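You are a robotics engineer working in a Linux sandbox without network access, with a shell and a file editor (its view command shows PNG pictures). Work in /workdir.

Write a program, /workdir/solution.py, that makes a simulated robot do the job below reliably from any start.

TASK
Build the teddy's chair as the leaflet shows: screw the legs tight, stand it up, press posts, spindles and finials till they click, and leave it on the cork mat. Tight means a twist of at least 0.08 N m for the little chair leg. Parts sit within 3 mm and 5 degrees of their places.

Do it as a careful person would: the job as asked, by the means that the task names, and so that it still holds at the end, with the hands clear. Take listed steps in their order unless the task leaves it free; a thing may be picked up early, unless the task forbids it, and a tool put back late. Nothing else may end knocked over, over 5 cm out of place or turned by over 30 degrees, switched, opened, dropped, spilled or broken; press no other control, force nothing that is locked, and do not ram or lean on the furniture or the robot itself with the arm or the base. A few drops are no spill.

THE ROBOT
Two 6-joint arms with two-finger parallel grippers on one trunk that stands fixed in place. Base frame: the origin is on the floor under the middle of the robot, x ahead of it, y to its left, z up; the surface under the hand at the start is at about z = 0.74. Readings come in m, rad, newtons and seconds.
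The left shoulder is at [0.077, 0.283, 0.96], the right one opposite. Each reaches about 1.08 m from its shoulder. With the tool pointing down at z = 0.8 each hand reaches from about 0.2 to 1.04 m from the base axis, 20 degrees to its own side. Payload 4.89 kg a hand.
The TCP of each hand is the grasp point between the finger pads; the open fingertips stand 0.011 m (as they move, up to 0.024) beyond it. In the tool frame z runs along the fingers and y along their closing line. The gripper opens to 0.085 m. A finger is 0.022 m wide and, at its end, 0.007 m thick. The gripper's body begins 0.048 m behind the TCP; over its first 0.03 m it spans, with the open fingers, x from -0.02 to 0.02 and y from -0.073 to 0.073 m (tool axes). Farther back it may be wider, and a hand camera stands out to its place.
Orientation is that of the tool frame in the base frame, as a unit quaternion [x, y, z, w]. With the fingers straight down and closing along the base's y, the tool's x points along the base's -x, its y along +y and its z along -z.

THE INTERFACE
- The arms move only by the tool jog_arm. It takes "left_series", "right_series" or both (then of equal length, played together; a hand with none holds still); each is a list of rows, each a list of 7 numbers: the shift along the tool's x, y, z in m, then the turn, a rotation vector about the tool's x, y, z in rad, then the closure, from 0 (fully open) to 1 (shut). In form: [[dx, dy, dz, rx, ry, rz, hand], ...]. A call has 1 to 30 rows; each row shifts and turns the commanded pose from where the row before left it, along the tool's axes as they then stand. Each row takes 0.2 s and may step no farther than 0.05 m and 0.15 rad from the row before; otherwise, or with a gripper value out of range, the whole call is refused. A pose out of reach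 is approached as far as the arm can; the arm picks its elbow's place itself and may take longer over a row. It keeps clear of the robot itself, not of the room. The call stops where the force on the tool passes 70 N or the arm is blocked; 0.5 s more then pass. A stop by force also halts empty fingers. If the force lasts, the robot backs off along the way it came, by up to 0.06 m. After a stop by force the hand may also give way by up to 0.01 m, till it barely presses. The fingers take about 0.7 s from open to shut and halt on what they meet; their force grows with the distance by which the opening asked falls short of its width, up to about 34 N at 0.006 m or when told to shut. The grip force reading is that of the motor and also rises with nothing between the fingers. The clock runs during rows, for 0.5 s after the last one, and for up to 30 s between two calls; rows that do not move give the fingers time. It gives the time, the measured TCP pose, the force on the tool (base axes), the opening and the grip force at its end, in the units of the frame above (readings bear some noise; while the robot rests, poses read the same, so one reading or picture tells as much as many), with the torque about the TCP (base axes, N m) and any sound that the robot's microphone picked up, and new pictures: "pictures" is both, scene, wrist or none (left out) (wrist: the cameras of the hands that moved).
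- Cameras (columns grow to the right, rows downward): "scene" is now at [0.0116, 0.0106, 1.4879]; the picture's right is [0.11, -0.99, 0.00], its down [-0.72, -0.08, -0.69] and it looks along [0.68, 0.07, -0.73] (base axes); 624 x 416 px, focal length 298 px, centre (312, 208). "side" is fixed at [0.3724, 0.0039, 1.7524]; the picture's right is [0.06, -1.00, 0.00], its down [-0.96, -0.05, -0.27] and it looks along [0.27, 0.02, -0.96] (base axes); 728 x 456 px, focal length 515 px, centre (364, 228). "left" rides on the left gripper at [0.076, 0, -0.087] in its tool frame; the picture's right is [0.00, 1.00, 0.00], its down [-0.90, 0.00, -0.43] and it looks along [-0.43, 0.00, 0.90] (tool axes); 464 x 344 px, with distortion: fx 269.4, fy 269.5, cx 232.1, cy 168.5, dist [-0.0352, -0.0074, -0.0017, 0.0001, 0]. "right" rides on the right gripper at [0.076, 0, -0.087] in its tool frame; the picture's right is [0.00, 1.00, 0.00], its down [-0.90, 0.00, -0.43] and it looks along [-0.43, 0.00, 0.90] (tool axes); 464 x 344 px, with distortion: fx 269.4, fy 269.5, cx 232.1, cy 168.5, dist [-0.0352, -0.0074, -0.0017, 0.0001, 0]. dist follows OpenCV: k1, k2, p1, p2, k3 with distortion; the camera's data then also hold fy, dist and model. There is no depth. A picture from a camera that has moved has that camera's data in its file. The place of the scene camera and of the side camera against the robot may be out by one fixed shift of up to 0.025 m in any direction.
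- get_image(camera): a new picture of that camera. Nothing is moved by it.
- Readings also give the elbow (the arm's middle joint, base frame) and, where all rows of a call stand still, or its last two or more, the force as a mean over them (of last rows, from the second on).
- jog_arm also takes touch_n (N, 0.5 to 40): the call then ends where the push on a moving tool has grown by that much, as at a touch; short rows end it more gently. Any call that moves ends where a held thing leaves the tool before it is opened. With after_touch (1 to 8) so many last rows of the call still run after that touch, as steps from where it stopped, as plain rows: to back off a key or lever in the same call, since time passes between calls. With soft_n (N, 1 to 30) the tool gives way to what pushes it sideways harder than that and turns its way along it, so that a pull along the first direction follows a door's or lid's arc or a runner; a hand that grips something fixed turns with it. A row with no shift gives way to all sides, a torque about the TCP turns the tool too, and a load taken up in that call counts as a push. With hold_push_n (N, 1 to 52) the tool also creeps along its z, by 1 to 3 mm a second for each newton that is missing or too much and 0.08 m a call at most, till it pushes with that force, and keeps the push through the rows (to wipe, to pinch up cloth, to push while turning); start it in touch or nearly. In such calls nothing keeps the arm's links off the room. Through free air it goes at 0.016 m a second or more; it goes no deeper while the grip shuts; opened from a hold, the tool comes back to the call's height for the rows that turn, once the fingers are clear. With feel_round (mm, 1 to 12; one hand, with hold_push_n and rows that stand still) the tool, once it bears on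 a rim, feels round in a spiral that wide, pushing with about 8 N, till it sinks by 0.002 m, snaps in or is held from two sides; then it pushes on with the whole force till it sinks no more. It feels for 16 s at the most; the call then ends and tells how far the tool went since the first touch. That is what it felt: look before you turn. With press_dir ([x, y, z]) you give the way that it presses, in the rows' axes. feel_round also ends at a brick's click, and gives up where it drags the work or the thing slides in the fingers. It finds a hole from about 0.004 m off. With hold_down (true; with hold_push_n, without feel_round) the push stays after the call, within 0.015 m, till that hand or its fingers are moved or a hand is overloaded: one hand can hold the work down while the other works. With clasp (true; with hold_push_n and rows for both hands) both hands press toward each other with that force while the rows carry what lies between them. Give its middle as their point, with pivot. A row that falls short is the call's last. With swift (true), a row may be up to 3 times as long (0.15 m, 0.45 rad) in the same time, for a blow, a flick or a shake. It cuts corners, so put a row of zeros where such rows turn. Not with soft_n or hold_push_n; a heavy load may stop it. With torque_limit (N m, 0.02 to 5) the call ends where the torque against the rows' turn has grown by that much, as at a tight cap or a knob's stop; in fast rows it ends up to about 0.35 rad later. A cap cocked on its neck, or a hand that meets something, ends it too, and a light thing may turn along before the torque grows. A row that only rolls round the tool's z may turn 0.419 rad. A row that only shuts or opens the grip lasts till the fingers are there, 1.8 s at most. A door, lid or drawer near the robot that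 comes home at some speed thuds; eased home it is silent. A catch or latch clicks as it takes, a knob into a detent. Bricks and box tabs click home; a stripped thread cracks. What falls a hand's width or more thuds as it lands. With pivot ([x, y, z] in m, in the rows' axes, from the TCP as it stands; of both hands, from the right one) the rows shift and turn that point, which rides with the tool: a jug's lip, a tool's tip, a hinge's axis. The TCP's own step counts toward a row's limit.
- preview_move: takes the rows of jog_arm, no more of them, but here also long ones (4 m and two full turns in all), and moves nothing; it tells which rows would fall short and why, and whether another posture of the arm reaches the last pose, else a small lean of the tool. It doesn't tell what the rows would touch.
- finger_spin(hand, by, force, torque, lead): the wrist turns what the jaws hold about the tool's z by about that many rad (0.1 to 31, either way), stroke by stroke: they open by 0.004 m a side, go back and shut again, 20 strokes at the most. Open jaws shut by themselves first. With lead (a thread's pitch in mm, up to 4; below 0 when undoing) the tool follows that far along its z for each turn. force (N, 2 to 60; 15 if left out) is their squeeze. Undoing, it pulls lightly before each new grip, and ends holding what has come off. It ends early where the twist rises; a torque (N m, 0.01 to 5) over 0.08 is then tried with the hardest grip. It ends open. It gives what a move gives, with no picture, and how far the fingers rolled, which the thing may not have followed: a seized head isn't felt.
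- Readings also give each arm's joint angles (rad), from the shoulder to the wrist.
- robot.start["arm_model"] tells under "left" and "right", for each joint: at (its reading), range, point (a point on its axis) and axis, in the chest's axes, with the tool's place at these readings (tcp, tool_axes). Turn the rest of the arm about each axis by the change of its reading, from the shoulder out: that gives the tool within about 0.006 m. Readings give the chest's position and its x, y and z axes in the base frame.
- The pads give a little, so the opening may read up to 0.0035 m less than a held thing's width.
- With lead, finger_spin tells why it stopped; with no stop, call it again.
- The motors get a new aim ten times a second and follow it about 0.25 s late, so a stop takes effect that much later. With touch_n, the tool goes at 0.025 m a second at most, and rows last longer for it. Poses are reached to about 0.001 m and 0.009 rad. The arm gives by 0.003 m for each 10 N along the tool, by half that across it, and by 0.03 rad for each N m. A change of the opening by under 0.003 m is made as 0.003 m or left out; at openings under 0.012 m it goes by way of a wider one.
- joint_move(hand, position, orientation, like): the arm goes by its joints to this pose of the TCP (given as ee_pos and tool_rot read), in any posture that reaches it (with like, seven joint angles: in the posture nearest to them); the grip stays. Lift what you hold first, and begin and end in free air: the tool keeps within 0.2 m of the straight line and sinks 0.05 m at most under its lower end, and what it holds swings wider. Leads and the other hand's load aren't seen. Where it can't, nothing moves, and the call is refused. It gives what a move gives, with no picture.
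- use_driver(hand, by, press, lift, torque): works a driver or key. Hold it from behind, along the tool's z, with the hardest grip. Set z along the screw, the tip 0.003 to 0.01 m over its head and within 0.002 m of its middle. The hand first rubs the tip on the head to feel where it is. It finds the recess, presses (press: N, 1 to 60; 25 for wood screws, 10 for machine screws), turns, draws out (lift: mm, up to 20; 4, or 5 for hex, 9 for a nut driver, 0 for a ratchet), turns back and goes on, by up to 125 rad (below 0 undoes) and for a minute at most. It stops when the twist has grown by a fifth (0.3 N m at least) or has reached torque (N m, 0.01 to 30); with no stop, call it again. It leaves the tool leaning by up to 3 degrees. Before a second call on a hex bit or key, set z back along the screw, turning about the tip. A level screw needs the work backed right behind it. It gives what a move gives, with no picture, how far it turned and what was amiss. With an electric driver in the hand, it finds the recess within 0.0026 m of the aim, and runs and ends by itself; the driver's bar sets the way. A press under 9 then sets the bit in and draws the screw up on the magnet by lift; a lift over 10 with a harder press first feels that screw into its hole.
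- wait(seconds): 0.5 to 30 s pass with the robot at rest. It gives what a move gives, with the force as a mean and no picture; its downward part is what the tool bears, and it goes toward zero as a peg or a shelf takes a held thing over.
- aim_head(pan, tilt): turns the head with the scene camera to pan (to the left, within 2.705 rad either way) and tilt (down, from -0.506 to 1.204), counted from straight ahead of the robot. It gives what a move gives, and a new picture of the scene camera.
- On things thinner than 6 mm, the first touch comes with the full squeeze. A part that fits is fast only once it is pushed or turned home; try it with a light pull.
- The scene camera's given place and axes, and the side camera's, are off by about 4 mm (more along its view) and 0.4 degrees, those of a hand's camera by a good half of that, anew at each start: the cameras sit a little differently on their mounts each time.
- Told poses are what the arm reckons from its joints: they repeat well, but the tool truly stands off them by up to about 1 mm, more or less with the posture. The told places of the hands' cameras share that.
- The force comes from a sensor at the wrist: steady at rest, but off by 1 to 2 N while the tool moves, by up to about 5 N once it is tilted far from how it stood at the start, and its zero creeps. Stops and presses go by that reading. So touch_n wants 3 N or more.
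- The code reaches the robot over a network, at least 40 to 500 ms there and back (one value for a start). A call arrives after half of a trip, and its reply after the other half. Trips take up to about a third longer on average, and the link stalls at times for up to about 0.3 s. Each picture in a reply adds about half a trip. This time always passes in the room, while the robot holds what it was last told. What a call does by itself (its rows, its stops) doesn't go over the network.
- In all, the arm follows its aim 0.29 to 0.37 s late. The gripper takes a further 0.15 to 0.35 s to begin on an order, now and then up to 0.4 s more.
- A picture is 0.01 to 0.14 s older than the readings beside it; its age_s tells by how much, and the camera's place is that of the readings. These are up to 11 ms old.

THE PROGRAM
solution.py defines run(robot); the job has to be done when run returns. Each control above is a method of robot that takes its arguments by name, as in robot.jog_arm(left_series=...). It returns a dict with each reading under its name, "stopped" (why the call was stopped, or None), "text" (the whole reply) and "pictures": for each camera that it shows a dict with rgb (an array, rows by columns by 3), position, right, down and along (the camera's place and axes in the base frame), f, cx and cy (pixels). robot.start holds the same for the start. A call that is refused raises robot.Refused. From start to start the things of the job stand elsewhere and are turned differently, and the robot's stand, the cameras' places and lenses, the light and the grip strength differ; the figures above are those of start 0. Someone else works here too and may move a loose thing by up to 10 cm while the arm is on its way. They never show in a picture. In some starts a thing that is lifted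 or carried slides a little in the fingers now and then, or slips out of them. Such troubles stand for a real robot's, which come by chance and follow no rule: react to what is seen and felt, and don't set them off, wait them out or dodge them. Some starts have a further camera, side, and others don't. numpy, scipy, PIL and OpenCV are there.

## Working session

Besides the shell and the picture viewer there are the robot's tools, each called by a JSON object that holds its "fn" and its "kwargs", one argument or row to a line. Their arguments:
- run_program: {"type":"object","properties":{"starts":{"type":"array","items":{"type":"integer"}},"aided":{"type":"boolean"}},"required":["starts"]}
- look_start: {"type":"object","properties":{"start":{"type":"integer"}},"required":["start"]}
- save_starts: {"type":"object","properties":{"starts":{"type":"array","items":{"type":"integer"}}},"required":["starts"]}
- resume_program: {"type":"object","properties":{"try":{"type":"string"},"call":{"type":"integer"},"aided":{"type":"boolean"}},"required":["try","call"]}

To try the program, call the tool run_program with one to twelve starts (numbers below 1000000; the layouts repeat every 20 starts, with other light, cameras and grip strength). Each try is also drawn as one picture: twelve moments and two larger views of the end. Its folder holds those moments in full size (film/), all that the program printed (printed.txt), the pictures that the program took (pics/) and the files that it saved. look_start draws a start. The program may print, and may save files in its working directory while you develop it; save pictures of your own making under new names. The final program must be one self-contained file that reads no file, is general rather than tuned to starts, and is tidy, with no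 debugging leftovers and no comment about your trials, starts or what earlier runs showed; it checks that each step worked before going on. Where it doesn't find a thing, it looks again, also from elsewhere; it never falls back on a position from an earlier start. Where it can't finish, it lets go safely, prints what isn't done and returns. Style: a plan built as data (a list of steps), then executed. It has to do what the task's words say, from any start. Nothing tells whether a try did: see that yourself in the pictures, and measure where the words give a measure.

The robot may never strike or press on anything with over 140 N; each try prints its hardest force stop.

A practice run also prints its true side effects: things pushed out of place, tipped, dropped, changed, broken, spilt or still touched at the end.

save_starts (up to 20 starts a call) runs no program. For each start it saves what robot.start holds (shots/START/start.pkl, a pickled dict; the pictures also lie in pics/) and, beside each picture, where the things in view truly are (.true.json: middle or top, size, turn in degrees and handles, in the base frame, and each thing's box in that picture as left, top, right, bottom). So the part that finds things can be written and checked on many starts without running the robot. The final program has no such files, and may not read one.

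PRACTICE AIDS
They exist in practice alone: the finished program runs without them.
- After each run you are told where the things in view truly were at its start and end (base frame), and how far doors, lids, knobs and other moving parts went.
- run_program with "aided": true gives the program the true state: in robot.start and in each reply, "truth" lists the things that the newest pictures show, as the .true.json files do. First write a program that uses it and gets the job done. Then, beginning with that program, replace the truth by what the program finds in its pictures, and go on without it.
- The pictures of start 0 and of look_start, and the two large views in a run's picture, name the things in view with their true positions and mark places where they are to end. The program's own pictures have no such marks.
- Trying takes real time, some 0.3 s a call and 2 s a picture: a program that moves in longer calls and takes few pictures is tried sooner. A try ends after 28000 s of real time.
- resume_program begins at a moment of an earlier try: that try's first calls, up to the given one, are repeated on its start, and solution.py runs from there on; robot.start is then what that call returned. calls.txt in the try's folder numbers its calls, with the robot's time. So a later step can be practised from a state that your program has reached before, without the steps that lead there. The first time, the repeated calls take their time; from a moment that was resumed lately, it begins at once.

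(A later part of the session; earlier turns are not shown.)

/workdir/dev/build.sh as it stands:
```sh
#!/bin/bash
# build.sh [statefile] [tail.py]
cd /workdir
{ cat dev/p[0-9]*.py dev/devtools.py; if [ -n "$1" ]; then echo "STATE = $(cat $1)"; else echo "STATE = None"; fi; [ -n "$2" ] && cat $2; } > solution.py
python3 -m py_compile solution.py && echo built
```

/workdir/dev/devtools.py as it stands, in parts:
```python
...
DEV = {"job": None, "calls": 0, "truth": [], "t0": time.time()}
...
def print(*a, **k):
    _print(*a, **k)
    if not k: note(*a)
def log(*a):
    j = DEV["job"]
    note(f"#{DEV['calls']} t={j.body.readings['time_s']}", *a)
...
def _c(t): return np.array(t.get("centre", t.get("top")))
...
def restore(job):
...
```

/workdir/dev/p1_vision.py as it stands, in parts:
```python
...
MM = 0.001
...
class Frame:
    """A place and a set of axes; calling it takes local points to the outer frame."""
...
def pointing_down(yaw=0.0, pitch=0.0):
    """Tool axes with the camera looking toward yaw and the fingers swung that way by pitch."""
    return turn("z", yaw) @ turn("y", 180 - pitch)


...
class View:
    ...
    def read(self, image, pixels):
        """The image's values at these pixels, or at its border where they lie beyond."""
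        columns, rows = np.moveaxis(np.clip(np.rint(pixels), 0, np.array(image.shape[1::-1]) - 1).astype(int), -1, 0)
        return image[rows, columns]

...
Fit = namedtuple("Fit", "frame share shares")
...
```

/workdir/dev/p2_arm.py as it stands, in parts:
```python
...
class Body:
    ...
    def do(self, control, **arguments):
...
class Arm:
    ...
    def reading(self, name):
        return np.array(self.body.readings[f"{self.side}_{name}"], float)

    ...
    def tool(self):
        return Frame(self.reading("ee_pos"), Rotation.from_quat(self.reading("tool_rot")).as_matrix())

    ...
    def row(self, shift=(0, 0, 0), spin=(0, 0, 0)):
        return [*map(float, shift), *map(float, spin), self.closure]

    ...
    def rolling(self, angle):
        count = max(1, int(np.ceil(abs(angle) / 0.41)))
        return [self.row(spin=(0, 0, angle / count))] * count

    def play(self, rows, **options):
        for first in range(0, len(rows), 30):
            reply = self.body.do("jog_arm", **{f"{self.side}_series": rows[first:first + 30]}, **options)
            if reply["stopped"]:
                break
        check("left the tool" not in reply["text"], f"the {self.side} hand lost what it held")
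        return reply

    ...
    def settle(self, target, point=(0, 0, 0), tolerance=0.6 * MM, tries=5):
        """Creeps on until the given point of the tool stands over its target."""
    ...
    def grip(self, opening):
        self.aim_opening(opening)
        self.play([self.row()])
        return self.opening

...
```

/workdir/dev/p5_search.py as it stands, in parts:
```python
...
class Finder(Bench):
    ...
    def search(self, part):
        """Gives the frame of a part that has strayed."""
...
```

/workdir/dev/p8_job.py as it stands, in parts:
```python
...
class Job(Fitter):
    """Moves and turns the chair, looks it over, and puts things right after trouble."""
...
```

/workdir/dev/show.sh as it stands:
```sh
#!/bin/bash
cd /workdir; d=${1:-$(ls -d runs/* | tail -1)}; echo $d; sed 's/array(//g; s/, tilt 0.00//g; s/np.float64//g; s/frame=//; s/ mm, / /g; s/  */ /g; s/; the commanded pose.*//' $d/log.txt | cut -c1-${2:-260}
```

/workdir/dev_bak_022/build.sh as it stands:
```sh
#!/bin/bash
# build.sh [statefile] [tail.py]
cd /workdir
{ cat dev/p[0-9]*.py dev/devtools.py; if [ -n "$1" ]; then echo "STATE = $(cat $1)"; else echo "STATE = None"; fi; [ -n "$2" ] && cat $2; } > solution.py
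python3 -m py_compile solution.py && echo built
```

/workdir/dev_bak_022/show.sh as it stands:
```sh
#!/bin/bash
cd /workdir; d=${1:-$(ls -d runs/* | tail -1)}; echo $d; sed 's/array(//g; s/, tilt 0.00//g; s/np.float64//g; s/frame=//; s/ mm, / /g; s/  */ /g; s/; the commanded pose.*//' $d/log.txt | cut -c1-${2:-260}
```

```bash
cd /workdir && bash dev/show.sh runs/023_start31 330 | awk '/STEP 8/,0' | head -90
```

```text
#132 t=310.3 STEP 8 screw in part 3 (leg)
#134 t=317.6 tray 1.0 [0.09 0.11 0. ]
#134 t=317.6 part leg 0.87 [-0.14 0.34 0. ] 0.0
#137 t=325.1 grip 0.0204
#138 t=327.0 carry 29 [898, 898, 916, 916, 916, 916, 916, 903, 903, 903, 903, 903, 878, 879, 879, 879, 879, 883, 883, 883, 901, 901, 901, 901, 901, 906, 901, 901, 901] 90
#138 t=327.0 INJECT 2 0.7962922238052478 24
screw in part 3 (leg): DEV drop
#141 t=337.4 TROUBLE
 TRUE [('mat', [660, -6, 744], -111.0, None), ('seat', [673, -7, 753], 61.0, 180), ('armrest', [751, 299, 773], -80.0, 0), ('armrest', [647, 370, 773], 10.0, 0), ('rail', [580, -305, 777], -90.0, 0), ('leg', [769, 427, 818], -80.0, 180), ('leg', [583, -32, 772], -63.0, 88), ('leg', [687, -69, 820], -118.0, 180), ('leg', [660, 56
#151 t=357.9 find seat Fit([673.1 -6.5 760.8] yaw -29.11, share=0.7972508591065293, shares=[0.91, 0. , 0. , 0.61, 1. , 0.63, 0.84])) [662.9 -9.2 762. ] yaw -20.11
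#177 t=420.6 freely [(1.62, 0.86), (1.12, 0.53)]
#177 t=420.6 lead 4.02 [579. -32.37 772.76] [0.9 0.44 0.06] 8 0.86
#177 t=420.6 freely [(1.03, 0.62), (0.84, 0.46)]
#177 t=420.6 lead 0.9 [929.51 -67.5 749.35] [-0.26 0.96 -0.04] 5 0.62
#177 t=420.6 freely [(0.87, 0.51), (0.9, 0.54)]
#177 t=420.6 lead 0.58 [910.84 0.76 752.55] [ 0.08 0.98 -0.17] 4 0.54
#177 t=420.6 freely [(1.05, 0.59), (0.98, 0.52)]
#177 t=420.6 lead 0.24 [916.3 -44.82 756.15] [-0.04 -0.98 0.19] 2 0.59
#177 t=420.6 suspects [(0.86, 0.86, [583., -31., 773.])), (0.62, 0.47, [932., -69., 746.])), (0.54, 0.39, [916., -3., 749.])), (0.59, 0.44, [935., -71., 738.])), (0.36, 0.36, [716., 352., 817.])), (0.34, 0.34, [703., 416., 823.])), (0.27, 0.27, [779., 365., 822.])), (0.42, 0.42, [613., -26., 827.])), (0.38, 0.38, [731., 15., 830
 TRUELOST 2 {'name': 'little chair leg', 'centre': [0.583, -0.032, 0.772], 'size': [0.021, 0.021, 0.134], 'yaw': -63.0, 'tilt': 88, 'foot_top_z': [0.756, 0.789]}
#183 t=457.7 freely [(1.65, 0.83), (0.71, 0.27)]
#183 t=457.7 closely left Fit([635.4 -6.3 774.1] yaw 25.58, tilt 91.77, share=0.831275720164609, shares=[0.83]))
 TRUEPART [([-0.09, -0.65, -0.32]), -63.0, 88)] mine [583.09 -31.35 772.32] [-0.9 -0.43 -0.03] 92
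#183 t=457.7 grasp 4.6 left [12.63 6.04 25. ] [-0.9 -0.43 0. ] [-0. -0. -0.] (54.04692232209117, 0.22341905359061875)
#187 t=493.8 grip 0.0204 [0.55 0.09 0.57]
#194 t=512.2 examined 0.79 [-0.21 -0.1 -0.05] 0.48346934628832816
 TRUEPART [([-0.01, -1.74, 0.71]), -22.0, 134)] mine [ 692.01 350.74 1007.29] [-0. -0.71 0.7 ] 46
#198 t=522.9 taken 0.0204 [-1.4 -0.9 -0.2] [-0.8 0. 0.4]
#201 t=529.9 carry 23 [1026, 988, 950, 912, 905, 908, 893, 895, 877, 878, 879, 883, 883, 884, 883, 901, 901, 901, 901, 901, 901, 901, 901] -45
#203 t=537.0 seat 0.84 [672.9 -6.8 762. ] yaw -29.03 [-0.07 -0.47 0. ]
#203 t=537.0 collar 0.7045454545454546 [-0.63 0.09 -0. ]
 TRUEHELD [([ 0.05, 0.09, -0.26]), 180)] seat [([ 0.14, -0.15, -9. ]), 0.0, 180)]
#210 t=549.8 touch True [-0.44 0.62 4.24]
#211 t=551.8 turned 1.88 [-0.04 0.34 4.6 ] [-0.06 0.07 0.02] None
#217 t=565.6 turned 7.49 [ 0.06 -0.36 2.6 ] [-0.04 0.04 0.03] None
#223 t=579.5 turned 13.08 [ 0.36 -0.26 2.2 ] [-0.01 0.06 0.03] None
#229 t=593.0 turned 18.68 [0.46 0.14 1. ] [-0.08 0.06 0.02] None
#237 t=609.1 turned 24.27 [ 0.86 0.24 -0.2 ] [0.01 0.01 0.04] None
#245 t=626.4 turned 29.87 [ 0.56 -0.16 -1.4 ] [-0.09 -0.12 0.06] stopped in row 14 (right hand): the torque grew by the amount asked
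#247 t=629.5 STEP 9 screw in part 4 (leg)
#250 t=638.7 tray 1.0 [ 0.24 -0.06 0. ]
#250 t=638.7 part leg 0.86 [-0.08 0.3 0. ] 0.0
#253 t=646.6 grip 0.0204
#254 t=648.7 carry 23 [899, 899, 899, 899, 899, 917, 917, 917, 917, 917, 879, 879, 879, 879, 879, 879, 879, 883, 883, 901, 901, 901, 901] 0
#256 t=655.9 seat 0.45 [674.5 -8.1 762. ] yaw -31.19 [ 2.04 -0.3 0. ]
#258 t=659.4 find seat Fit([654.9 21. 765.1] yaw 0.17, share=0.44621513944223107, shares=[0.39, 0. , 0. , 0. , 0.17, 0.27, 0.39, 0.83])) [672.9 -6.8 762. ] yaw -29.03
#260 t=670.8 find seat Fit([617.5 37.7 764.5] yaw -44.84, share=0.5478927203065134, shares=[0.42, 0. , 0. , 0. , 0.28, 0.39, 0.91, 0.23])) [672.9 -6.8 762. ] yaw -29.03
#262 t=684.1 find seat Fit([578.3 11.2 760.5] yaw -13.96, share=0.4793756967670011, shares=[0.57, 0. , 0. , 0. , 0.33, 0. , 0.42, 0. ])) [672.9 -6.8 762. ] yaw -29.03
screw in part 4 (leg): the seat is not to be seen
#262 t=684.1 TROUBLE
 TRUE [('mat', [661, -5, 744], -111.0, None), ('seat', [577, 24, 753], 166.0, 180), ('armrest', [751, 299, 773], -80.0, 0), ('armrest', [647, 370, 773], 10.0, 0), ('rail', [580, -305, 777], -90.0, 0), ('leg', [673, -97, 982], -121.0, 179), ('leg', [613, -28, 820], -44.0, 180), ('leg', [634, 53, 820], -13.0, 180), ('leg', [520, -
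#266 t=698.7 carry 11 [1026, 1026, 1026, 988, 950, 912, 901, 901, 901, 901, 901] 45
#268 t=703.4 seat 0.46 [674.7 -5.1 762. ] yaw -29.19 [0.74 2.39 0. ]
#270 t=706.9 find seat Fit([650.3 24.2 762.2] yaw 5.37, share=0.45535714285714285, shares=[0.38, 0. , 0. , 0. , 0.5 , 0.3 , 0.32, 0.74])) [672.9 -6.8 762. ] yaw -29.03
#272 t=718.0 find seat Fit([614.4 39.2 766. ] yaw 137.73, share=0.5729537366548043, shares=[0.41, 0. , 0. , 0. , 0.11, 0.9 , 0.62, 0.43])) [672.9 -6.8 762. ] yaw -29.03
#272 t=718.0 carry 9 [1026, 1026, 988, 950, 912, 901, 901, 901, 901] 0
screw in part 4 (leg): the left arm does not get to [0.55 0.03 0.9 ]: stopped in row 14 (left hand): the force on the tool passed its limit at 88 N (the readings are from after the stop)
#273 t=731.8 TROUBLE
 TRUE [('mat', [661, -5, 744], -111.0, None), ('seat', [577, 24, 753], 166.0, 180), ('armrest', [751, 299, 773], -80.0, 0), ('armrest', [647, 370, 773], 10.0, 0), ('rail', [580, -305, 777], -90.0, 0), ('leg', [630, 65, 943], -39.0, 172), ('leg', [613, -28, 820], -44.0, 180), ('leg', [634, 53, 820], -13.0, 180), ('leg', [520, -5,
#282 t=753.9 examined 0.74 [-7.94 0.28 9.36] 4.476421270184758
 TRUEPART [([-0.58, -0.97, 0.46]), 89.0, 135)] mine [ 690.58 376.97 1019.54] [0.08 0.71 0.7 ] 46
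#288 t=764.6 taken 0.0196 [-0.9 -1.4 -0.1] [-1.1 -0.3 0.7]
#296 t=783.1 examined 0.8 [-0.24 -0.31 -0.13] 1.1674806665010935
 TRUEPART [([ 0.57, -0.51, 0.02]), 89.0, 136)] mine [ 693.43 369.51 1013.98] [0.01 0.69 0.72] 44
#305 t=799.3 taken 0.0204 [-0.6 0.3 1.3] [-1.3 -0.8 -0.5]
#308 t=807.5 carry 24 [1033, 995, 957, 919, 903, 888, 891, 894, 896, 897, 898, 879, 879, 879, 879, 884, 884, 901, 901, 901, 901, 901, 901, 901] -48
#311 t=820.4 seat 0.28 [620.8 35.8 762. ] yaw 132.69 [-6.96 -1.76 0. ]
#313 t=827.9 find seat Fit([574.7 26.5 764. ] yaw 156.51, share=0.44745762711864406, shares=[0.33, 0. , 0. , 0. , 0.28, 0.39, 0.07, 0.85])) [614.4 39.2 762. ] yaw 137.73
#315 t=839.2 find seat Fit([574.4 23. 761.5] yaw 176.31, share=0.518005540166205, shares=[0.4 , 0. , 0. , 0. , 0.17, 0.92, 0.33, 0.38])) [614.4 39.2 762. ] yaw 137.73
#317 t=852.9 find seat Fit([572.2 38.8 759.3] yaw 145.42, share=0.5271739130434783, shares=[0.29, 0. , 0. , 0. , 0. , 0.47, 0.18, 0.74])) [614.4 39.2 762. ] yaw 137.73
screw in part 4 (leg): the seat is not to be seen
#317 t=852.9 TROUBLE
 TRUE [('mat', [661, -5, 744], -111.0, None), ('seat', [577, 24, 753], 166.0, 180), ('armrest', [751, 299, 773], -80.0, 0), ('armrest', [647, 370, 773], 10.0, 0), ('rail', [580, -305, 777], -90.0, 0), ('leg', [614, -51, 988], 149.0, 180), ('leg', [613, -28, 820], -44.0, 180), ('leg', [634, 53, 820], -13.0, 180), ('leg', [520, -5
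#320 t=866.0 carry 10 [1026, 1026, 988, 950, 912, 901, 901, 901, 901, 901] -48
#322 t=874.0 seat 0.31 [618. 37.8 762. ] yaw 131.84 [-3.55 -1.43 0. ]
#324 t=881.5 find seat Fit([574.1 26.1 764.2] yaw 156.70, share=0.4489795918367347, shares=[0.33, 0. , 0. , 0. , 0.22, 0.41, 0.18, 0.82])) [614.4 39.2 762. ] yaw 137.73
#326 t=893.1 find seat Fit([574.2 25. 762.8] yaw -5.70, share=0.4932249322493225, shares=[0.37, 0. , 0. , 0. , 0.17, 0.3 , 0.91, 0.36])) [614.4 39.2 762. ] yaw 137.73
#328 t=906.4 find seat Fit([574.5 27. 760.9] yaw 155.94, share=0.4528301886792453, shares=[0.29, 0. , 0. , 0. , 0.28, 0.3 , 0.03, 0.77])) [614.4 39.2 762. ] yaw 137.73
screw in part 4 (leg): the seat is not to be seen
#328 t=906.4 TROUBLE
 TRUE [('mat', [661, -5, 744], -111.0, None), ('seat', [576, 24, 753], 165.0, 180), ('armrest', [751, 299, 773], -80.0, 0), ('armrest', [647, 370, 773], 10.0, 0), ('rail', [580, -305, 777], -90.0, 0), ('leg', [614, -51, 986], 149.0, 180), ('leg', [612, -28, 820], -45.0, 180), ('leg', [633, 53, 820], -13.0, 180), ('leg', [519, -4
#337 t=938.8 examined 0.76 [ 0.4 0.75 -0.5 ] 0.5340802108669629
 TRUEPART [([-0.03, -0.67, 0.52]), -1.0, 135)] mine [ 695.03 369.67 1010.48] [0.01 0.71 0.7 ] 45
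#342 t=948.8 taken 0.0196 [-1.4 -1. -0.3] [-0.7 0.2 1.3]
#350 t=967.3 examined 0.68 [-0.6 -0.01 -0.74] 0.4492179992592751
 TRUEPART [([ 0.34, -0.1 , 0.99]), -1.0, 135)] mine [ 693.66 369.1 1013.01] [0. 0.7 0.71] 45
#354 t=977.6 taken 0.0204 [-0.9 0.7 1.8] [-0.7 -0.8 -1.7]
#357 t=985.8 carry 24 [1031, 993, 955, 917, 903, 888, 891, 893, 895, 897, 898, 878, 878, 878, 878, 884, 884, 900, 900, 900, 900, 900, 900, 900] -48
#360 t=998.7 seat 0.26 [619.3 37.1 762. ] yaw 130.40 [-4.97 -1.79 0. ]
#362 t=1006.1 find seat Fit([575.2 3.4 766.5] yaw 4.46, share=0.3074433656957929, shares=[0.37, 0. , 0. , 0. , 0. , 0.09, 0.39, 0.31])) [614.4 39.2 762. ] yaw 137.73
```

View /workdir/runs/023_start31/film.png

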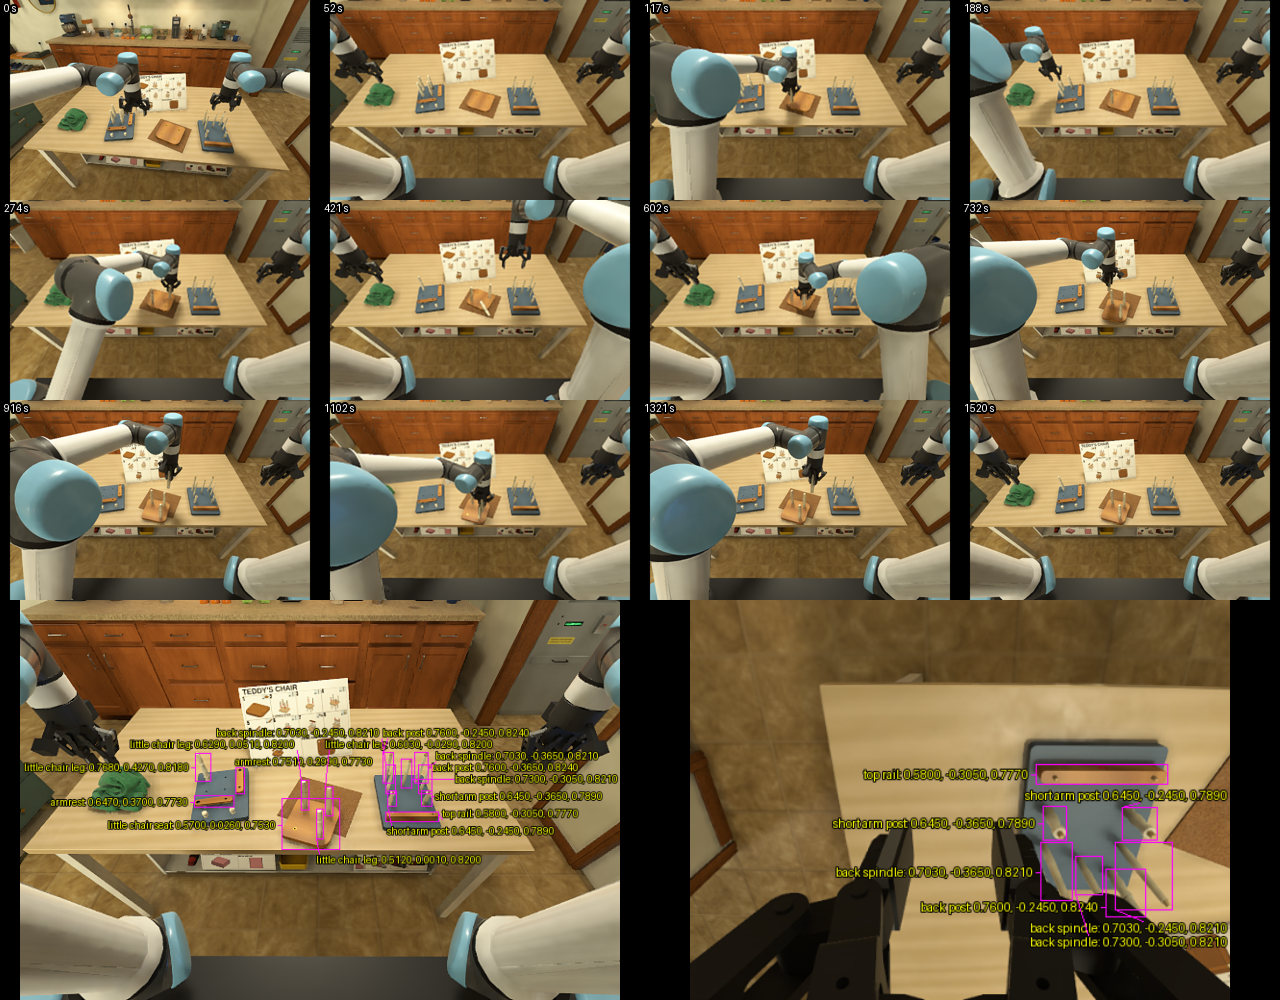

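```bash
cd /workdir && cat > tmp/turns.py <<'E'
import re,glob,sys
for d in sorted(glob.glob('runs/0[12][0-9]_start*')):
    if not re.search(r'/0(18|19|22|23)_',d): continue
    try: L=open(d+'/log.txt').read().split('\n')
    except: continue
    out=[];yaw=None;last=None;prev=None
    for l in L:
        m=re.search(r' seat (0\.\d+|1\.0) .*yaw (-?[\d.]+)',l)
        f=re.search(r'find seat Fit.*?yaw (-?[\d.]+), share=(0\.\d\d)',l)
        y=None
        if m and float(m[1])>0.55: y=float(m[2])
        if f and float(f[2])>0.6: y=float(f[1])
        if y is not None:
            if last: out.append(f"{last[0]}{last[1]:.1f}({last[2]:.1f}):{(y-yaw+180)%360-180:.0f}"); last=None
            yaw=y
        t=re.search(r'turned ([\d.]+) .*stopped in row (\d+) \((\w)',l)
        if t: last=(t[3].upper(),float(t[1]),prev)
        t=re.search(r'turned ([\d.]+) ',l)
        if t: prev=float(t[1])
        if 'STEP 11' in l: break
    print(d[5:],' '.join(out))
E
python3 tmp/turns.py; bash dev/show.sh runs/023_start25 220 | awk '/STEP 7/,/STEP 11/' | grep -v TRUE | cut -c1-200 | head -90
```

```text
019_start10 L25.2(20.0):1 L25.0(20.1):-0 L25.2(20.1):-1 L25.1(20.0):-0
019_start11 L25.1(19.6):0 L25.1(19.7):-7 L25.1(19.6):0 L25.1(19.5):-0
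019_start12 L25.2(19.6):-0 L25.1(19.8):-0 L25.2(19.8):1 L25.2(19.6):0
019_start13 L25.2(20.3):2 L25.2(20.4):-1 L25.2(20.4):-0 L25.6(20.2):-30
019_start14 L25.2(20.3):1 L25.2(20.4):-1 L25.2(20.4):-1 L25.2(20.2):-1
019_start15 L25.3(20.3):3 L25.4(20.4):-20 L25.2(20.2):8 L25.2(20.0):-20
019_start16 L25.2(19.8):0 L25.1(19.9):0 L25.2(19.9):0
019_start5 L25.1(19.5):-0 L25.2(19.7):-2 L25.1(19.6):-0 L25.4(25.1):-4
019_start6 L25.2(19.7):-0 L25.2(19.8):-0 L25.2(19.8):-0 L25.2(19.7):0
019_start7 L25.1(19.6):0 L25.2(19.7):1 L25.2(19.7):1 L25.1(19.6):0
019_start8 L25.1(20.4):3 L25.2(20.4):0
019_start9 L25.2(20.3):0 L25.2(20.3):-0 L25.2(20.4):-0 L25.3(20.2):2
022_start0 L25.2(25.0):1 L25.1(19.6):-0 L25.1(19.6):0 L25.4(25.1):-16
022_start1 L25.2(20.4):1 L25.2(20.4):-1
022_start11 L25.3(25.2):-2 L25.2(19.7):0 R25.4(24.4):0 L25.1(19.6):-1
022_start14 R25.2(24.9):-3 L25.2(20.3):-13 L25.2(20.1):-18 L25.2(19.7):-6
022_start15 
022_start16 
022_start17 L25.2(20.4):12 L25.2(20.6):-0 L25.2(20.7):0 L25.2(20.5):0
022_start18 L25.1(19.6):-0 L25.2(19.6):-5 L25.1(19.6):-2 L25.2(25.0):-6
022_start6 R25.4(24.4):-12
022_start7 L25.2(19.6):-0 L25.2(19.7):1 L25.2(19.8):2 L25.2(19.6):0
022_start8 L25.1(20.4):3 L25.2(20.4):6 L25.2(20.6):-0 L25.2(20.5):-1
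022_start9 
023_start21 L25.2(20.3):-16 L25.7(20.1):-27 L25.1(19.7):-0 L25.1(19.5):0
023_start22 L25.2(20.1):1 L25.3(20.2):0 L25.2(20.2):0 L25.2(20.1):0
023_start23 L25.2(20.2):2 L25.2(20.3):0 L25.2(20.4):-0 R25.2(24.9):0
023_start24 
023_start25 L25.4(25.1):-18 L24.9(19.4):-0 L25.4(24.9):-6 L25.4(24.7):-11
023_start26 L25.1(19.7):2 L25.2(19.8):0 L25.3(19.8):0 L25.1(19.7):-0
023_start27 L25.1(19.6):0 L25.2(19.7):-1 L25.2(19.7):-2 R25.2(24.4):-17
023_start28 L25.2(20.4):2 L25.2(20.4):4 R25.4(19.8):0 L25.2(20.4):0
023_start29 
023_start30 L25.2(20.0):-1 L25.2(20.0):-0 L25.2(20.1):-0 L25.2(19.9):-0
023_start31 L25.1(19.6):0 L25.2(19.8):-9
023_start32 L25.2(19.6):-0 L25.2(19.8):-10 L25.1(19.6):0 L25.3(25.1):-9
#90 t=189.3 STEP 7 screw in part 2 (leg)
#92 t=194.6 tray 0.98 [0.09 0.31 0. ]
#92 t=194.6 part leg 0.91 [-0.24 0.05 0. ] 0.0
#96 t=202.8 grip 0.0204
#97 t=204.6 carry 27 [898, 898, 898, 898, 898, 916, 916, 916, 916, 916, 898, 878, 878, 878, 882, 882, 900, 900, 900, 900, 900, 900, 900, 900, 900, 900, 900] 45
#97 t=204.6 INJECT 1 0.1100285003624966 3
screw in part 2 (leg): DEV drop
#100 t=210.2 TROUBLE
#107 t=220.2 find seat Fit([746.7 28.9 760.8] yaw -38.94, share=0.8403755868544601, shares=[0.96, 0. , 0.89, 1. , 1. , 0.53])) [765.6 34.2 762. ] yaw -20.57
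#132 t=274.7 freely [(1.39, 0.81), (0.93, 0.56)]
#132 t=274.7 lead 1.61 [828.7 339.47 772.42] [ 0.99 0.11 -0. ] 6 0.81
#132 t=274.7 freely [(0.91, 0.54), (0.86, 0.5)]
#132 t=274.7 lead 0.85 [946.47 -16.07 751.5 ] [0.17 0.98 0.07] 7 0.54
#132 t=274.7 freely [(0.98, 0.55), (0.85, 0.44)]
#132 t=274.7 lead 0.75 [936.37 -88.9 754.45] [ 0.03 -1. -0.07] 6 0.55
#132 t=274.7 freely [(0.97, 0.54), (0.97, 0.57)]
#132 t=274.7 lead 0.53 [937.17 -55.23 756.53] [ 0.12 -0.97 -0.2 ] 6 0.57
#132 t=274.7 suspects [(0.81, 0.81, [824., 340., 770.])), (0.54, 0.39, [948., -17., 747.])), (0.55, 0.4, [937., -62., 750.])), (0.57, 0.42, [934., -66., 756.])), (0.39, 0.39, [729., 346., 817.])), (0.
#138 t=312.2 freely [(1.59, 0.82), (0.8, 0.34)]
#138 t=312.2 closely left Fit([765.7 335. 771.9] yaw 5.11, tilt 91.67, share=0.8185654008438819, shares=[0.82]))
#138 t=312.2 grasp 8.7 left [-12.23 -6.81 110. ] [0.87 0.49 0. ] [ 0. 0. -0.] (9.41113020982126, 0.07406271158519051)
#142 t=327.3 grip 0.0168 [-0.29 0.37 -0.42]
#148 t=345.4 examined 0.75 [-1. -0.4 -0.28] 1.122160345343339
#153 t=354.4 taken 0.02 [ 1.5 1.2 -3.7] [-0.9 -3.7 1. ]
#161 t=372.9 examined 0.82 [-0.12 0.27 -0.71] 0.6879832957508603
#168 t=385.5 taken 0.0209 [-0.5 -3.3 0.8] [ 0.9 1.2 -3.7]
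#171 t=393.3 carry 25 [1031, 993, 955, 917, 903, 906, 891, 893, 895, 876, 877, 882, 882, 882, 882, 900, 907, 924, 917, 907, 900, 900, 900, 900, 900] -45
#173 t=400.6 seat 0.94 [746.4 29.1 762. ] yaw -38.92 [-0.28 -0.02 0. ]
#173 t=400.6 collar 0.8409090909090909 [-0.18 -0.59 0. ]
#184 t=416.4 touch True [0.1 0.06 3.46]
#185 t=418.7 turned 2.54 [-0.05 0.77 2.4 ] [0.14 0.04 0.02] None
#191 t=431.9 turned 8.16 [0.25 0.67 3.1 ] [0.11 0.05 0.01] None
#198 t=446.0 turned 13.76 [ 0.55 -0.43 1.1 ] [0.09 0.02 0.01] None
#205 t=460.1 turned 19.35 [ 0.25 -0.23 0.9 ] [ 0.14 -0.04 -0.01] None
#213 t=475.4 turned 24.95 [-0.25 -0.53 -0.2 ] [ 0.06 -0.06 0.03] stopped in row 14 (left hand): the torque grew by the amount asked
#215 t=478.4 STEP 8 screw in part 3 (leg)
#217 t=485.7 tray 0.95 [-0.14 -0.21 0. ]
#217 t=485.7 part leg 0.87 [-0.24 -0.62 0. ] 0.0
#222 t=494.9 grip 0.0204
#223 t=496.7 carry 23 [899, 899, 917, 917, 917, 917, 917, 917, 899, 899, 883, 883, 883, 883, 883, 883, 901, 901, 901, 901, 901, 901, 901] -45
#225 t=503.6 seat 0.77 [746.5 28.8 762. ] yaw -39.19 [ 0.28 -0.17 0. ]
#225 t=503.6 collar 0.7555555555555555 [ 1.02 -0.27 0. ]
#236 t=519.4 touch True [-1.14 0.48 4.3 ]
#237 t=521.7 turned 2.51 [-0.56 0. 3.9 ] [0.07 0.02 0.03] None
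#245 t=536.5 turned 8.11 [2.24 0.3 2.4 ] [ 0.04 -0.18 0.02] None
#254 t=552.4 turned 13.71 [0.44 0. 1. ] [0.11 0.02 0.01] None
#262 t=567.3 turned 19.31 [-0.36 -0.6 0.1 ] [ 0.11 -0.02 0.03] None
#270 t=582.2 turned 24.9 [-0.06 -0.2 0. ] [ 0.14 -0.11 0.09] None
#276 t=592.4 turned 25.39 [ 0.44 -0.4 -1.7 ] [ 0.07 -0.11 -0.15] stopped in row 3 (left hand): the torque grew by the amount asked
#278 t=595.4 STEP 9 screw in part 4 (leg)
#280 t=600.1 tray 1.0 [0.04 0.11 0. ]
#280 t=600.1 part leg 0.81 [ 0.37 -0.02 0. ] 0.0
#283 t=607.4 INJECT slide 0.03240519355328553
#284 t=609.0 grip 0.020399999999999998
#285 t=610.8 carry 22 [900, 898, 898, 898, 898, 916, 916, 916, 916, 916, 878, 878, 878, 878, 882, 885, 900, 900, 900, 900, 900, 900] 1
#287 t=617.5 seat 0.85 [747.7 22.4 762. ] yaw -44.93 [ 4.92 -4.16 0. ]
#287 t=617.5 collar 0.5393258426966292 [-0.62 -0.45 0.01]
#290 t=622.1 touch True [-0.32 -0.02 41.6 ]
#293 t=628.3 gauge 32.7037701720011
screw in part 4 (leg): the leg did not go in
#293 t=628.3 TROUBLE
#297 t=635.3 carry 3 [1045, 1007, 969] 0
#299 t=638.0 seat 0.89 [747.6 22.1 762. ] yaw -44.97 [ 0.1 -0.31 0. ]
#299 t=638.0 collar 0.6144578313253012 [ 1.22 -0.26 0. ]
#305 t=649.2 touch True [0.15 0.36 4.2 ]
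#306 t=651.3 turned 2.33 [ 0.69 0.3 35.7 ] [0.01 0.04 0.02] None
#315 t=667.2 turned 7.92 [-0.31 -0.4 2.9 ] [ 0.09 0.01 -0.01] None
#323 t=682.2 turned 13.53 [-0.11 -0.1 2.7 ] [ 0.07 -0.03 0.03] None
#330 t=696.2 turned 19.12 [-0.11 -0.2 1.1 ] [ 0.08 -0.07 0.03] None
#337 t=710.2 turned 24.72 [-0.41 -0.2 -0.1 ] [0.06 0.01 0.05] None
#346 t=723.6 turned 25.35 [ 1.19 0.3 -0.8 ] [ 0.02 -0.06 -0.11] stopped in row 3 (left hand): the torque grew by the amount asked
#348 t=726.8 STEP 10 stand the chair up
#348 t=726.8 hang 84.85807357662337 -221.18592516570965 -155.02602363047475
#351 t=735.9 seat 0.54 [749.8 33. 762. ] yaw -53.58 [-6.07 9.23 0. ]
#353 t=740.2 find seat Fit([749. 34.9 761.5] yaw -56.29, share=0.7747252747252747, shares=[0.97, 0. , 0. , 0. , 0. , 0.73, 0.84, 0.59, 0.67])) [747.6 22.1 762. ] yaw -44.97
stand the chair up: the seat has moved
#353 t=740.2 TROUBLE
#356 t=754.8 hang 84.85807357662335 -221.18592516570965 -143.71310763970828
#358 t=758.4 seat 0.81 [749.1 35.3 762. ] yaw -56.18 [-0.32 0.34 0. ]
#364 t=772.5 lifted [ 0.2 0.3 -3.7] [ 0. 0.31 -0.04]
#371 t=786.4 grip 0.0181 [-2. 1.7 1. ] [ 2.8 0.9 -1.6]
#379 t=802.6 rolled 0.0181
#382 t=806.7 down [-0.49 0.36 1.05]
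#389 t=821.6 find seat Fit([736.3 7.1 886.2] yaw 159.48, share=0.9518900343642611, shares=[0.95, 1. , 1. , 1. , 1. , 1. , 1. , 0.57])) [736.2 8.9 887. ] yaw 160.00
#389 t=821.6 STEP 11 press in part 5 (back post)
```

```bash
cd /workdir && sed -n 232,247p runs/023_start31/calls.txt | cut -c1-260; ls runs/023_start31/state_*; cat > tmp/exp1.py <<'E'
def run(robot):
    job = Job(robot); restore(job); DEV["calls"] = 237
    arm = job.right
    def show(tag):
        r = job.body.do("get_image", camera="scene")
        T = [(t["name"].split()[-1], t["yaw"], [round(v*1000) for v in _c(t)]) for t in r["truth"] if t["name"].split()[-1] in ("seat", "leg") and _c(t)[1] < 0.2]
        print(tag, T)
    show("start")
    arm.closure = 1.0
    home = arm.tool
    arm.grip(30 * MM)
    arm.play(arm.rolling(-1.5 - arm.roll))
    arm.settle(Frame(home.origin, pointing_down(arm.tool.yaw)))
    arm.grip(0)
    r0 = arm.roll
    print("free", arm.reading("force"), arm.reading("ft_torque"))
    for push, n in ((9, 16), (14, 4), (20, 4), (30, 4), (45, 5)):
        for k in range(n):
            r = arm.play([arm.row(spin=(0, 0, 0.04))] * 2 + [arm.row()] * 2, hold_push_n=push)
            print(push, round(24.27 + arm.roll - r0, 3), arm.reading("force"), np.round(arm.reading("ft_torque")[2], 3), r["stopped"], [l for l in r["text"].split("\n") if "heard" in l])
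            if k % 4 == 3: show("   ")
E
bash dev/build.sh runs/023_start31/state_0132.txt tmp/exp1.py
```

```text
232 599.9 s jog_arm
233 601.0 s jog_arm
234 602.2 s jog_arm
235 603.3 s jog_arm
236 604.9 s jog_arm
237 609.1 s jog_arm
238 611.1 s jog_arm
239 614.9 s jog_arm
240 616.0 s jog_arm
241 617.1 s jog_arm
242 618.3 s jog_arm
243 619.4 s jog_arm
244 621.0 s jog_arm
245 626.4 s jog_arm
246 627.8 s jog_arm
247 629.5 s jog_arm
runs/023_start31/state_0003.txt
runs/023_start31/state_0016.txt
runs/023_start31/state_0018.txt
runs/023_start31/state_0032.txt
runs/023_start31/state_0034.txt
runs/023_start31/state_0073.txt
runs/023_start31/state_0132.txt
runs/023_start31/state_0247.txt
built
```

{"fn": "resume_program", "kwargs": {
  "try": "023_start31",
  "call": 237,
  "aided": true
}}

```text
start 31: the program ran to its end; ended at 684 s after 50 calls; force stops 0; side effects: wc leg1 is still touched; picture: runs/024_start31/film.png
truly, at the start (base frame, m): cork mat top [0.66, -0.006, 0.744], turned -111.0 degrees; little chair seat middle [0.66, -0.006, 0.753], turned 69.0 degrees; armrest middle [0.751, 0.299, 0.773], turned -80.0 degrees; armrest middle [0.647, 0.37, 0.773], turned 10.0 degrees; top rail middle [0.58, -0.305, 0.777], turned -90.0 degrees; little chair leg middle [0.769, 0.427, 0.818], turned -80.0 degrees; little chair leg middle [0.78, 0.363, 0.818], turned -80.0 degrees; little chair leg middle [0.705, 0.416, 0.818], turned -80.0 degrees; little chair leg middle [0.716, 0.352, 0.818], turned -80.0 degrees; back post middle [0.76, -0.245, 0.824], turned -90.0 degrees; back post middle [0.76, -0.365, 0.824], turned -90.0 degrees; short arm post middle [0.645, -0.245, 0.789], turned -90.0 degrees; short arm post middle [0.645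, -0.365, 0.789], turned -90.0 degrees; back spindle middle [0.703, -0.245, 0.821], turned -90.0 degrees; back spindle middle [0.73, -0.305, 0.821], turned -90.0 degrees; back spindle middle [0.703, -0.365, 0.821], turned -90.0 degrees
truly, at the end (base frame, m): cork mat top [0.665, -0.005, 0.744], turned -112.0 degrees; little chair seat middle [0.677, -0.008, 0.753], turned 57.0 degrees; armrest middle [0.751, 0.299, 0.773], turned -80.0 degrees; armrest middle [0.647, 0.37, 0.773], turned 10.0 degrees; top rail middle [0.58, -0.305, 0.777], turned -90.0 degrees; little chair leg middle [0.769, 0.427, 0.818], turned -80.0 degrees; little chair leg middle [0.616, -0.026, 0.82], turned -153.0 degrees; little chair leg middle [0.687, -0.072, 0.82], turned -121.0 degrees; little chair leg middle [0.668, 0.055, 0.82], turned -123.0 degrees; back post middle [0.76, -0.245, 0.824], turned -90.0 degrees; back post middle [0.76, -0.365, 0.824], turned -90.0 degrees; short arm post middle [0.645, -0.245, 0.789], turned -90.0 degrees; short arm post middle [0.645, -0.365, 0.789], turned -90.0 degrees; back spindle middle [0.703, -0.245, 0.821], turned -90.0 degrees; back spindle middle [0.73, -0.305, 0.821], turned -90.0 degrees; back spindle middle [0.703, -0.365, 0.821], turned -90.0 degrees
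g', -117.0, [687, -69, 820]), ('leg', -119.0, [660, 56, 820])]
free [ 0.1  0.8 -0.2] [-0.04 -0.09  0.01]
9 24.347 [-1.3 -1.   8.2] 0.0 None []
9 24.429 [-1.9 -0.5  9.9] 0.02 None []
9 24.509 [-2.2 -1.  10. ] 0.02 None []
9 24.591 [-1.6 -0.6  7.7] 0.02 None []
    [('seat', 61.0, [674, -6, 753]), ('leg', -118.0, [614, -28, 820]), ('leg', -117.0, [687, -69, 820]), ('leg', -119.0, [660, 56, 820])]
9 24.67 [-2.  -1.2 10. ] 0.02 None []
9 24.748 [-1.4 -1.   9.8] 0.05 None []
9 24.827 [ 1.2 -0.4  7.7] 0.07 None []
9 24.909 [-1.3 -1.2 10.4] 0.11 None []
    [('seat', 61.0, [674, -6, 753]), ('leg', -136.0, [614, -28, 820]), ('leg', -118.0, [688, -68, 820]), ('leg', -119.0, [661, 56, 820])]
9 24.982 [-1.3 -0.3  9.5] 0.14 None []
9 25.064 [ 0.7 -0.4  9.7] 0.15 None []
9 25.143 [0.5 1.6 9.5] 0.2 None []
9 25.213 [-1.9  1.3  8. ] 0.37 None []
    [('seat', 61.0, [674, -6, 753]), ('leg', -150.0, [614, -27, 820]), ('leg', -118.0, [688, -68, 820]), ('leg', -119.0, [661, 56, 820])]
9 25.302 [-2.  -0.7 10.4] 0.23 None []
9 25.384 [-1.4  1.3  8.9] 0.24 None []
9 25.462 [0.2 1.5 8.2] 0.19 None []
9 25.546 [-1.3  1.5 10.2] 0.09 None []
    [('seat', 59.0, [675, -9, 753]), ('leg', -152.0, [614, -28, 820]), ('leg', -120.0, [686, -71, 820]), ('leg', -122.0, [664, 54, 820])]
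14 25.623 [-0.1  0.6 13.1] 0.07 None []
14 25.696 [-0.4  0.5 13.9] 0.2 None []
14 25.778 [-0.4  0.6 13. ] 0.37 None []
14 25.857 [ 0.3  0.9 12.8] 0.24 None []
    [('seat', 58.0, [676, -9, 753]), ('leg', -152.0, [615, -28, 820]), ('leg', -120.0, [686, -72, 820]), ('leg', -122.0, [665, 54, 820])]
20 25.949 [-1.1  0.8 18. ] 0.13 None []
20 26.026 [-1.6  0.8 18.9] 0.02 None []
20 26.105 [ 0.6  0.2 20.7] 0.04 None []
20 26.176 [ 1.4  0.2 19.2] 0.34 None []
    [('seat', 58.0, [676, -9, 753]), ('leg', -152.0, [615, -28, 820]), ('leg', -120.0, [686, -72, 820]), ('leg', -122.0, [665, 54, 820])]
30 26.249 [-1.3 -0.8 30. ] 0.52 None []
30 26.33 [-1.8 -1.3 29.4] 0.64 None []
30 26.405 [-2.2 -0.8 30.4] 0.69 None []
30 26.492 [-2.6 -0.9 29.3] 0.57 None []
    [('seat', 58.0, [676, -9, 753]), ('leg', -153.0, [615, -27, 820]), ('leg', -121.0, [686, -72, 820]), ('leg', -122.0, [666, 54, 820])]
45 26.571 [-3.  -2.5 44. ] 0.6 None []
45 26.647 [-2.8 -2.3 44.3] 0.71 None []
45 26.729 [-2.3  0.  44. ] 0.67 None []
45 26.801 [-2.4  0.4 45.7] 0.84 None []
    [('seat', 57.0, [677, -8, 753]), ('leg', -153.0, [616, -26, 820]), ('leg', -121.0, [687, -71, 820]), ('leg', -123.0, [668, 55, 820])]
45 26.878 [-2.1  0.1 44.1] 0.9 None []
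```

```bash
cd /workdir && bash dev/show.sh runs/023_start22 260 | awk '/STEP 22/,0' | grep -v -E "freely|lead " | sed -E 's/^ TRUE .*(\(.seat.[^)]*\)).*(\(.finial.[^)]*\)).*/ TRUE \1 \2/' | head -60
```

```text
#684 t=1604.0 STEP 22 press in part 16 (finial)
#686 t=1609.2 tray 0.98 [0.15 0.27 0. ]
#686 t=1609.2 part finial 0.79 [-0.61 0.08 0. ] 0.0
#690 t=1616.1 grip 0.0182
#691 t=1618.0 carry 20 [809, 808, 808, 808, 808, 808, 808, 808, 808, 808, 808, 820, 858, 896, 934, 972, 1010, 1048, 1086, 1094] -42
#691 t=1618.0 INJECT 15 0.8567085872639347 18
#692 t=1623.5 TEXT heard: thud
press in part 16 (finial): DEV drop
#694 t=1627.0 TROUBLE
 TRUE [('mat', [691, -155, 744], -91.0, None), ('seat', [677, -122, 878], 53.0, 0), ('armrest', [711, -66, 952], 53.0, 0), ('armrest', [631, -170, 952], 53.0, 0), ('rail', [630, -87, 1029], 53.0, 0), ('leg', [672, -58, 811], -143.0, 0), ('leg', [681, -186, 811
#703 t=1644.9 find seat Fit([ 676.1 -121.3 886.7] yaw 142.83, share=0.7796208530805687, shares=[0.75, 0. , 0. , 0. , 0. , 0. , 0. , 0. , 0.67, 0. , 0.88, 0. , 0.61, 1. , 0. , 0. , 0.87, 0.52, 0. , 0. , 0. , 0. , 0. , 0.86, 0.79, 0. , 0.5 ])) [ 675.7 -121.6 887
#729 t=1719.7 suspects [(0.7, 0.55, [982., 65., 798.])), (0.7, 0.55, [ 941., -125., 820.])), (0.85, 0.85, [650., -15., 752.])), (0.66, 0.51, [968., -79., 828.])), (0.29, 0.29, [549., 146., 779.])), (0.35, 0.35, [553., 237., 768.])), (0.42, 0.42, [ 673., -34., 
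#735 t=1760.2 closely left Fit([649.6 -15.2 739.7] yaw 179.97, tilt 2.49, share=0.8323699421965318, shares=[0.83]))
 TRUEPART [] mine [650.02 -15.44 751.95] [ 0.04 -0.02 1. ] 2
#735 t=1760.2 aside [ 0. -80. 0.]
#738 t=1775.7 seat 0.79 [ 676.1 -121.9 887. ] yaw 142.84 [-0.38 0.48 0. ]
#744 t=1787.1 lifted [ 1.2 0. -1.4] [-0.05 0.15 0.01]
 TRUE [('mat', [691, -155, 744], -91.0, None), ('seat', [677, -122, 878], 53.0, 0)]
press in part 16 (finial): the chair found no rest
#747 t=1795.6 TROUBLE
 TRUE [('mat', [691, -155, 744], -91.0, None), ('seat', [677, -122, 878], 53.0, 0), ('armrest', [711, -66, 952], 53.0, 0), ('armrest', [631, -170, 952], 53.0, 0), ('rail', [630, -167, 1017], 53.0, 0), ('leg', [672, -58, 811], -143.0, 0), ('leg', [681, -186, 81
press in part 16 (finial): the left arm does not get to [ 0.65 -0.02 0.81]: stopped in row 22 (left hand): the force on the tool passed its limit at 82 N (the readings are from after the stop)
#756 t=1820.2 TROUBLE
 TRUE [('mat', [691, -155, 744], -91.0, None), ('seat', [677, -119, 880], 52.0, 1), ('armrest', [715, -62, 952], 52.0, 4), ('armrest', [632, -164, 955], 52.0, 1), ('rail', [631, -161, 977], 51.0, 1), ('leg', [673, -57, 811], -143.0, 2), ('leg', [679, -184, 814
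press in part 16 (finial): the left arm does not get to [ 0.65 -0.02 0.81]: stopped in row 11 (left hand): the force on the tool passed its limit at 71 N (the readings are from after the stop)
#764 t=1836.9 TROUBLE
 TRUE [('mat', [691, -155, 744], -91.0, None), ('seat', [676, -122, 878], 51.0, 0), ('armrest', [712, -67, 952], 51.0, 0), ('armrest', [630, -169, 952], 51.0, 0), ('rail', [630, -163, 974], 51.0, 0), ('leg', [673, -58, 811], -144.0, 0), ('leg', [679, -186, 811
press in part 16 (finial): the left arm does not get to [ 0.67 -0.01 0.83]: stopped in row 15 (left hand): the force on the tool passed its limit at 78 N (the readings are from after the stop)
#772 t=1855.8 TROUBLE
 TRUE [('mat', [691, -155, 744], -91.0, None), ('seat', [682, -116, 880], 54.0, 3), ('armrest', [717, -56, 951], 54.0, 3), ('armrest', [640, -162, 957], 54.0, 3), ('rail', [665, -86, 943], 62.0, 31), ('leg', [675, -56, 811], -135.0, 3), ('leg', [686, -183, 816
#780 t=1872.8 TEXT heard: thud, thud
press in part 16 (finial): the left arm does not get to [ 0.66 -0.02 0.81]: stopped in row 25 (left hand): the force on the tool passed its limit at 133 N (the readings are from after the stop)
#782 t=1880.1 TROUBLE
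 TRUE [('mat', [692, -156, 744], -91.0, None), ('seat', [674, -127, 878], 44.0, 0), ('armrest', [731, -28, 947], 104.0, 7), ('armrest', [622, -168, 952], 44.0, 0), ('rail', [788, -54, 753], 150.0, 90), ('leg', [680, -64, 811], -137.0, 0), ('leg', [668, -190, 8
#793 t=1907.7 closely left Fit([650.4 -14.9 740.2] yaw -0.02, tilt 1.48, share=0.8596491228070176, shares=[0.86]))
 TRUEPART [] mine [650.29 -15.24 752.46] [-0.01 -0.03 1. ] 1
#793 t=1907.7 grasp 3.1 left [ 0. -0. 26.] [-0. 0. -1.] [ 0. 0. 40.] (-60.5648060787676, 0.1928156923994816)
press in part 16 (finial): the left arm does not get to [ 0.65 -0.01 0.86]: stopped in row 20 (left hand): the force on the tool passed its limit at 98 N (the readings are from after the stop)
#794 t=1914.5 TROUBLE
 TRUE [('mat', [692, -156, 744], -91.0, None), ('seat', [670, -126, 878], 39.0, 0), ('armrest', [735, -31, 946], 99.0, 8), ('armrest', [616, -163, 953], 40.0, 0), ('rail', [788, -55, 753], 150.0, 90), ('leg', [680, -64, 811], -141.0, 0), ('leg', [659, -190, 81
#804 t=1939.8 closely left Fit([650. -15.1 740.1] yaw 0.00, tilt 1.05, share=0.8364779874213837, shares=[0.84]))
 TRUEPART [] mine [650.08 -15.27 752.35] [ 0.01 -0.02 1. ] 1
#804 t=1939.8 grasp 3.7 left [ 0. 0. 30.5] [-0. -0. -1.] [ 0. 0. 40.] (71.43696009036772, 0.19261614537007243)
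press in part 16 (finial): the left arm does not get to [ 0.65 -0.01 0.86]: stopped in row 30 (left hand): the force on the tool passed its limit at 84 N (the readings are from after the stop)
#805 t=1948.8 TROUBLE
 TRUE [('mat', [692, -156, 744], -91.0, None), ('seat', [670, -125, 878], 37.0, 0), ('armrest', [739, -33, 947], 97.0, 8), ('armrest', [614, -158, 952], 37.0, 0), ('rail', [789, -55, 753], 150.0, 90), ('leg', [684, -63, 811], -144.0, 0), ('leg', [657, -187, 81
press in part 16 (finial): the right arm does not get to [ 0.66 -0.02 0.81]: stopped in row 25 (right hand): the force on the tool passed its limit at 104 N (the readings are from after the stop)
#814 t=1976.3 TROUBLE
 TRUE [('mat', [693, -156, 744], -91.0, None), ('seat', [666, -115, 882], 37.0, 5), ('armrest', [731, -19, 947], 97.0, 7), ('armrest', [605, -143, 955], 37.0, 5), ('rail', [789, -55, 753], 150.0, 90), ('leg', [683, -58, 811], -144.0, 5), ('leg', [656, -183, 81
#825 t=2006.3 closely left Fit([649.9 -15.4 739.9] yaw -0.01, tilt 1.16, share=0.7954545454545454, shares=[0.8]))
 TRUEPART [] mine [650.13 -15.45 752.19] [ 0.02 -0.01 1. ] 1
#825 t=2006.3 grasp 3.7 left [-0. 0. 30.5] [ 0. -0. -1.] [ 0. 0. 40.] (167.44769871276847, 0.19248013263922759)
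#833 t=2024.2 touched [ 0.57 0.25 91.86]
press in part 16 (finial): something is in the way of the finial
#833 t=2024.2 TROUBLE
 TRUE [('mat', [693, -156, 744], -91.0, None), ('seat', [679, -125, 879], 39.0, 1), ('armrest', [745, -31, 946], 97.0, 8), ('armrest', [624, -160, 954], 39.0, 1), ('rail', [790, -55, 753], 150.0, 90), ('leg', [689, -63, 811], -142.0, 1), ('leg', [667, -189, 81
Not done: press in part 16 (finial); look the chair over
```

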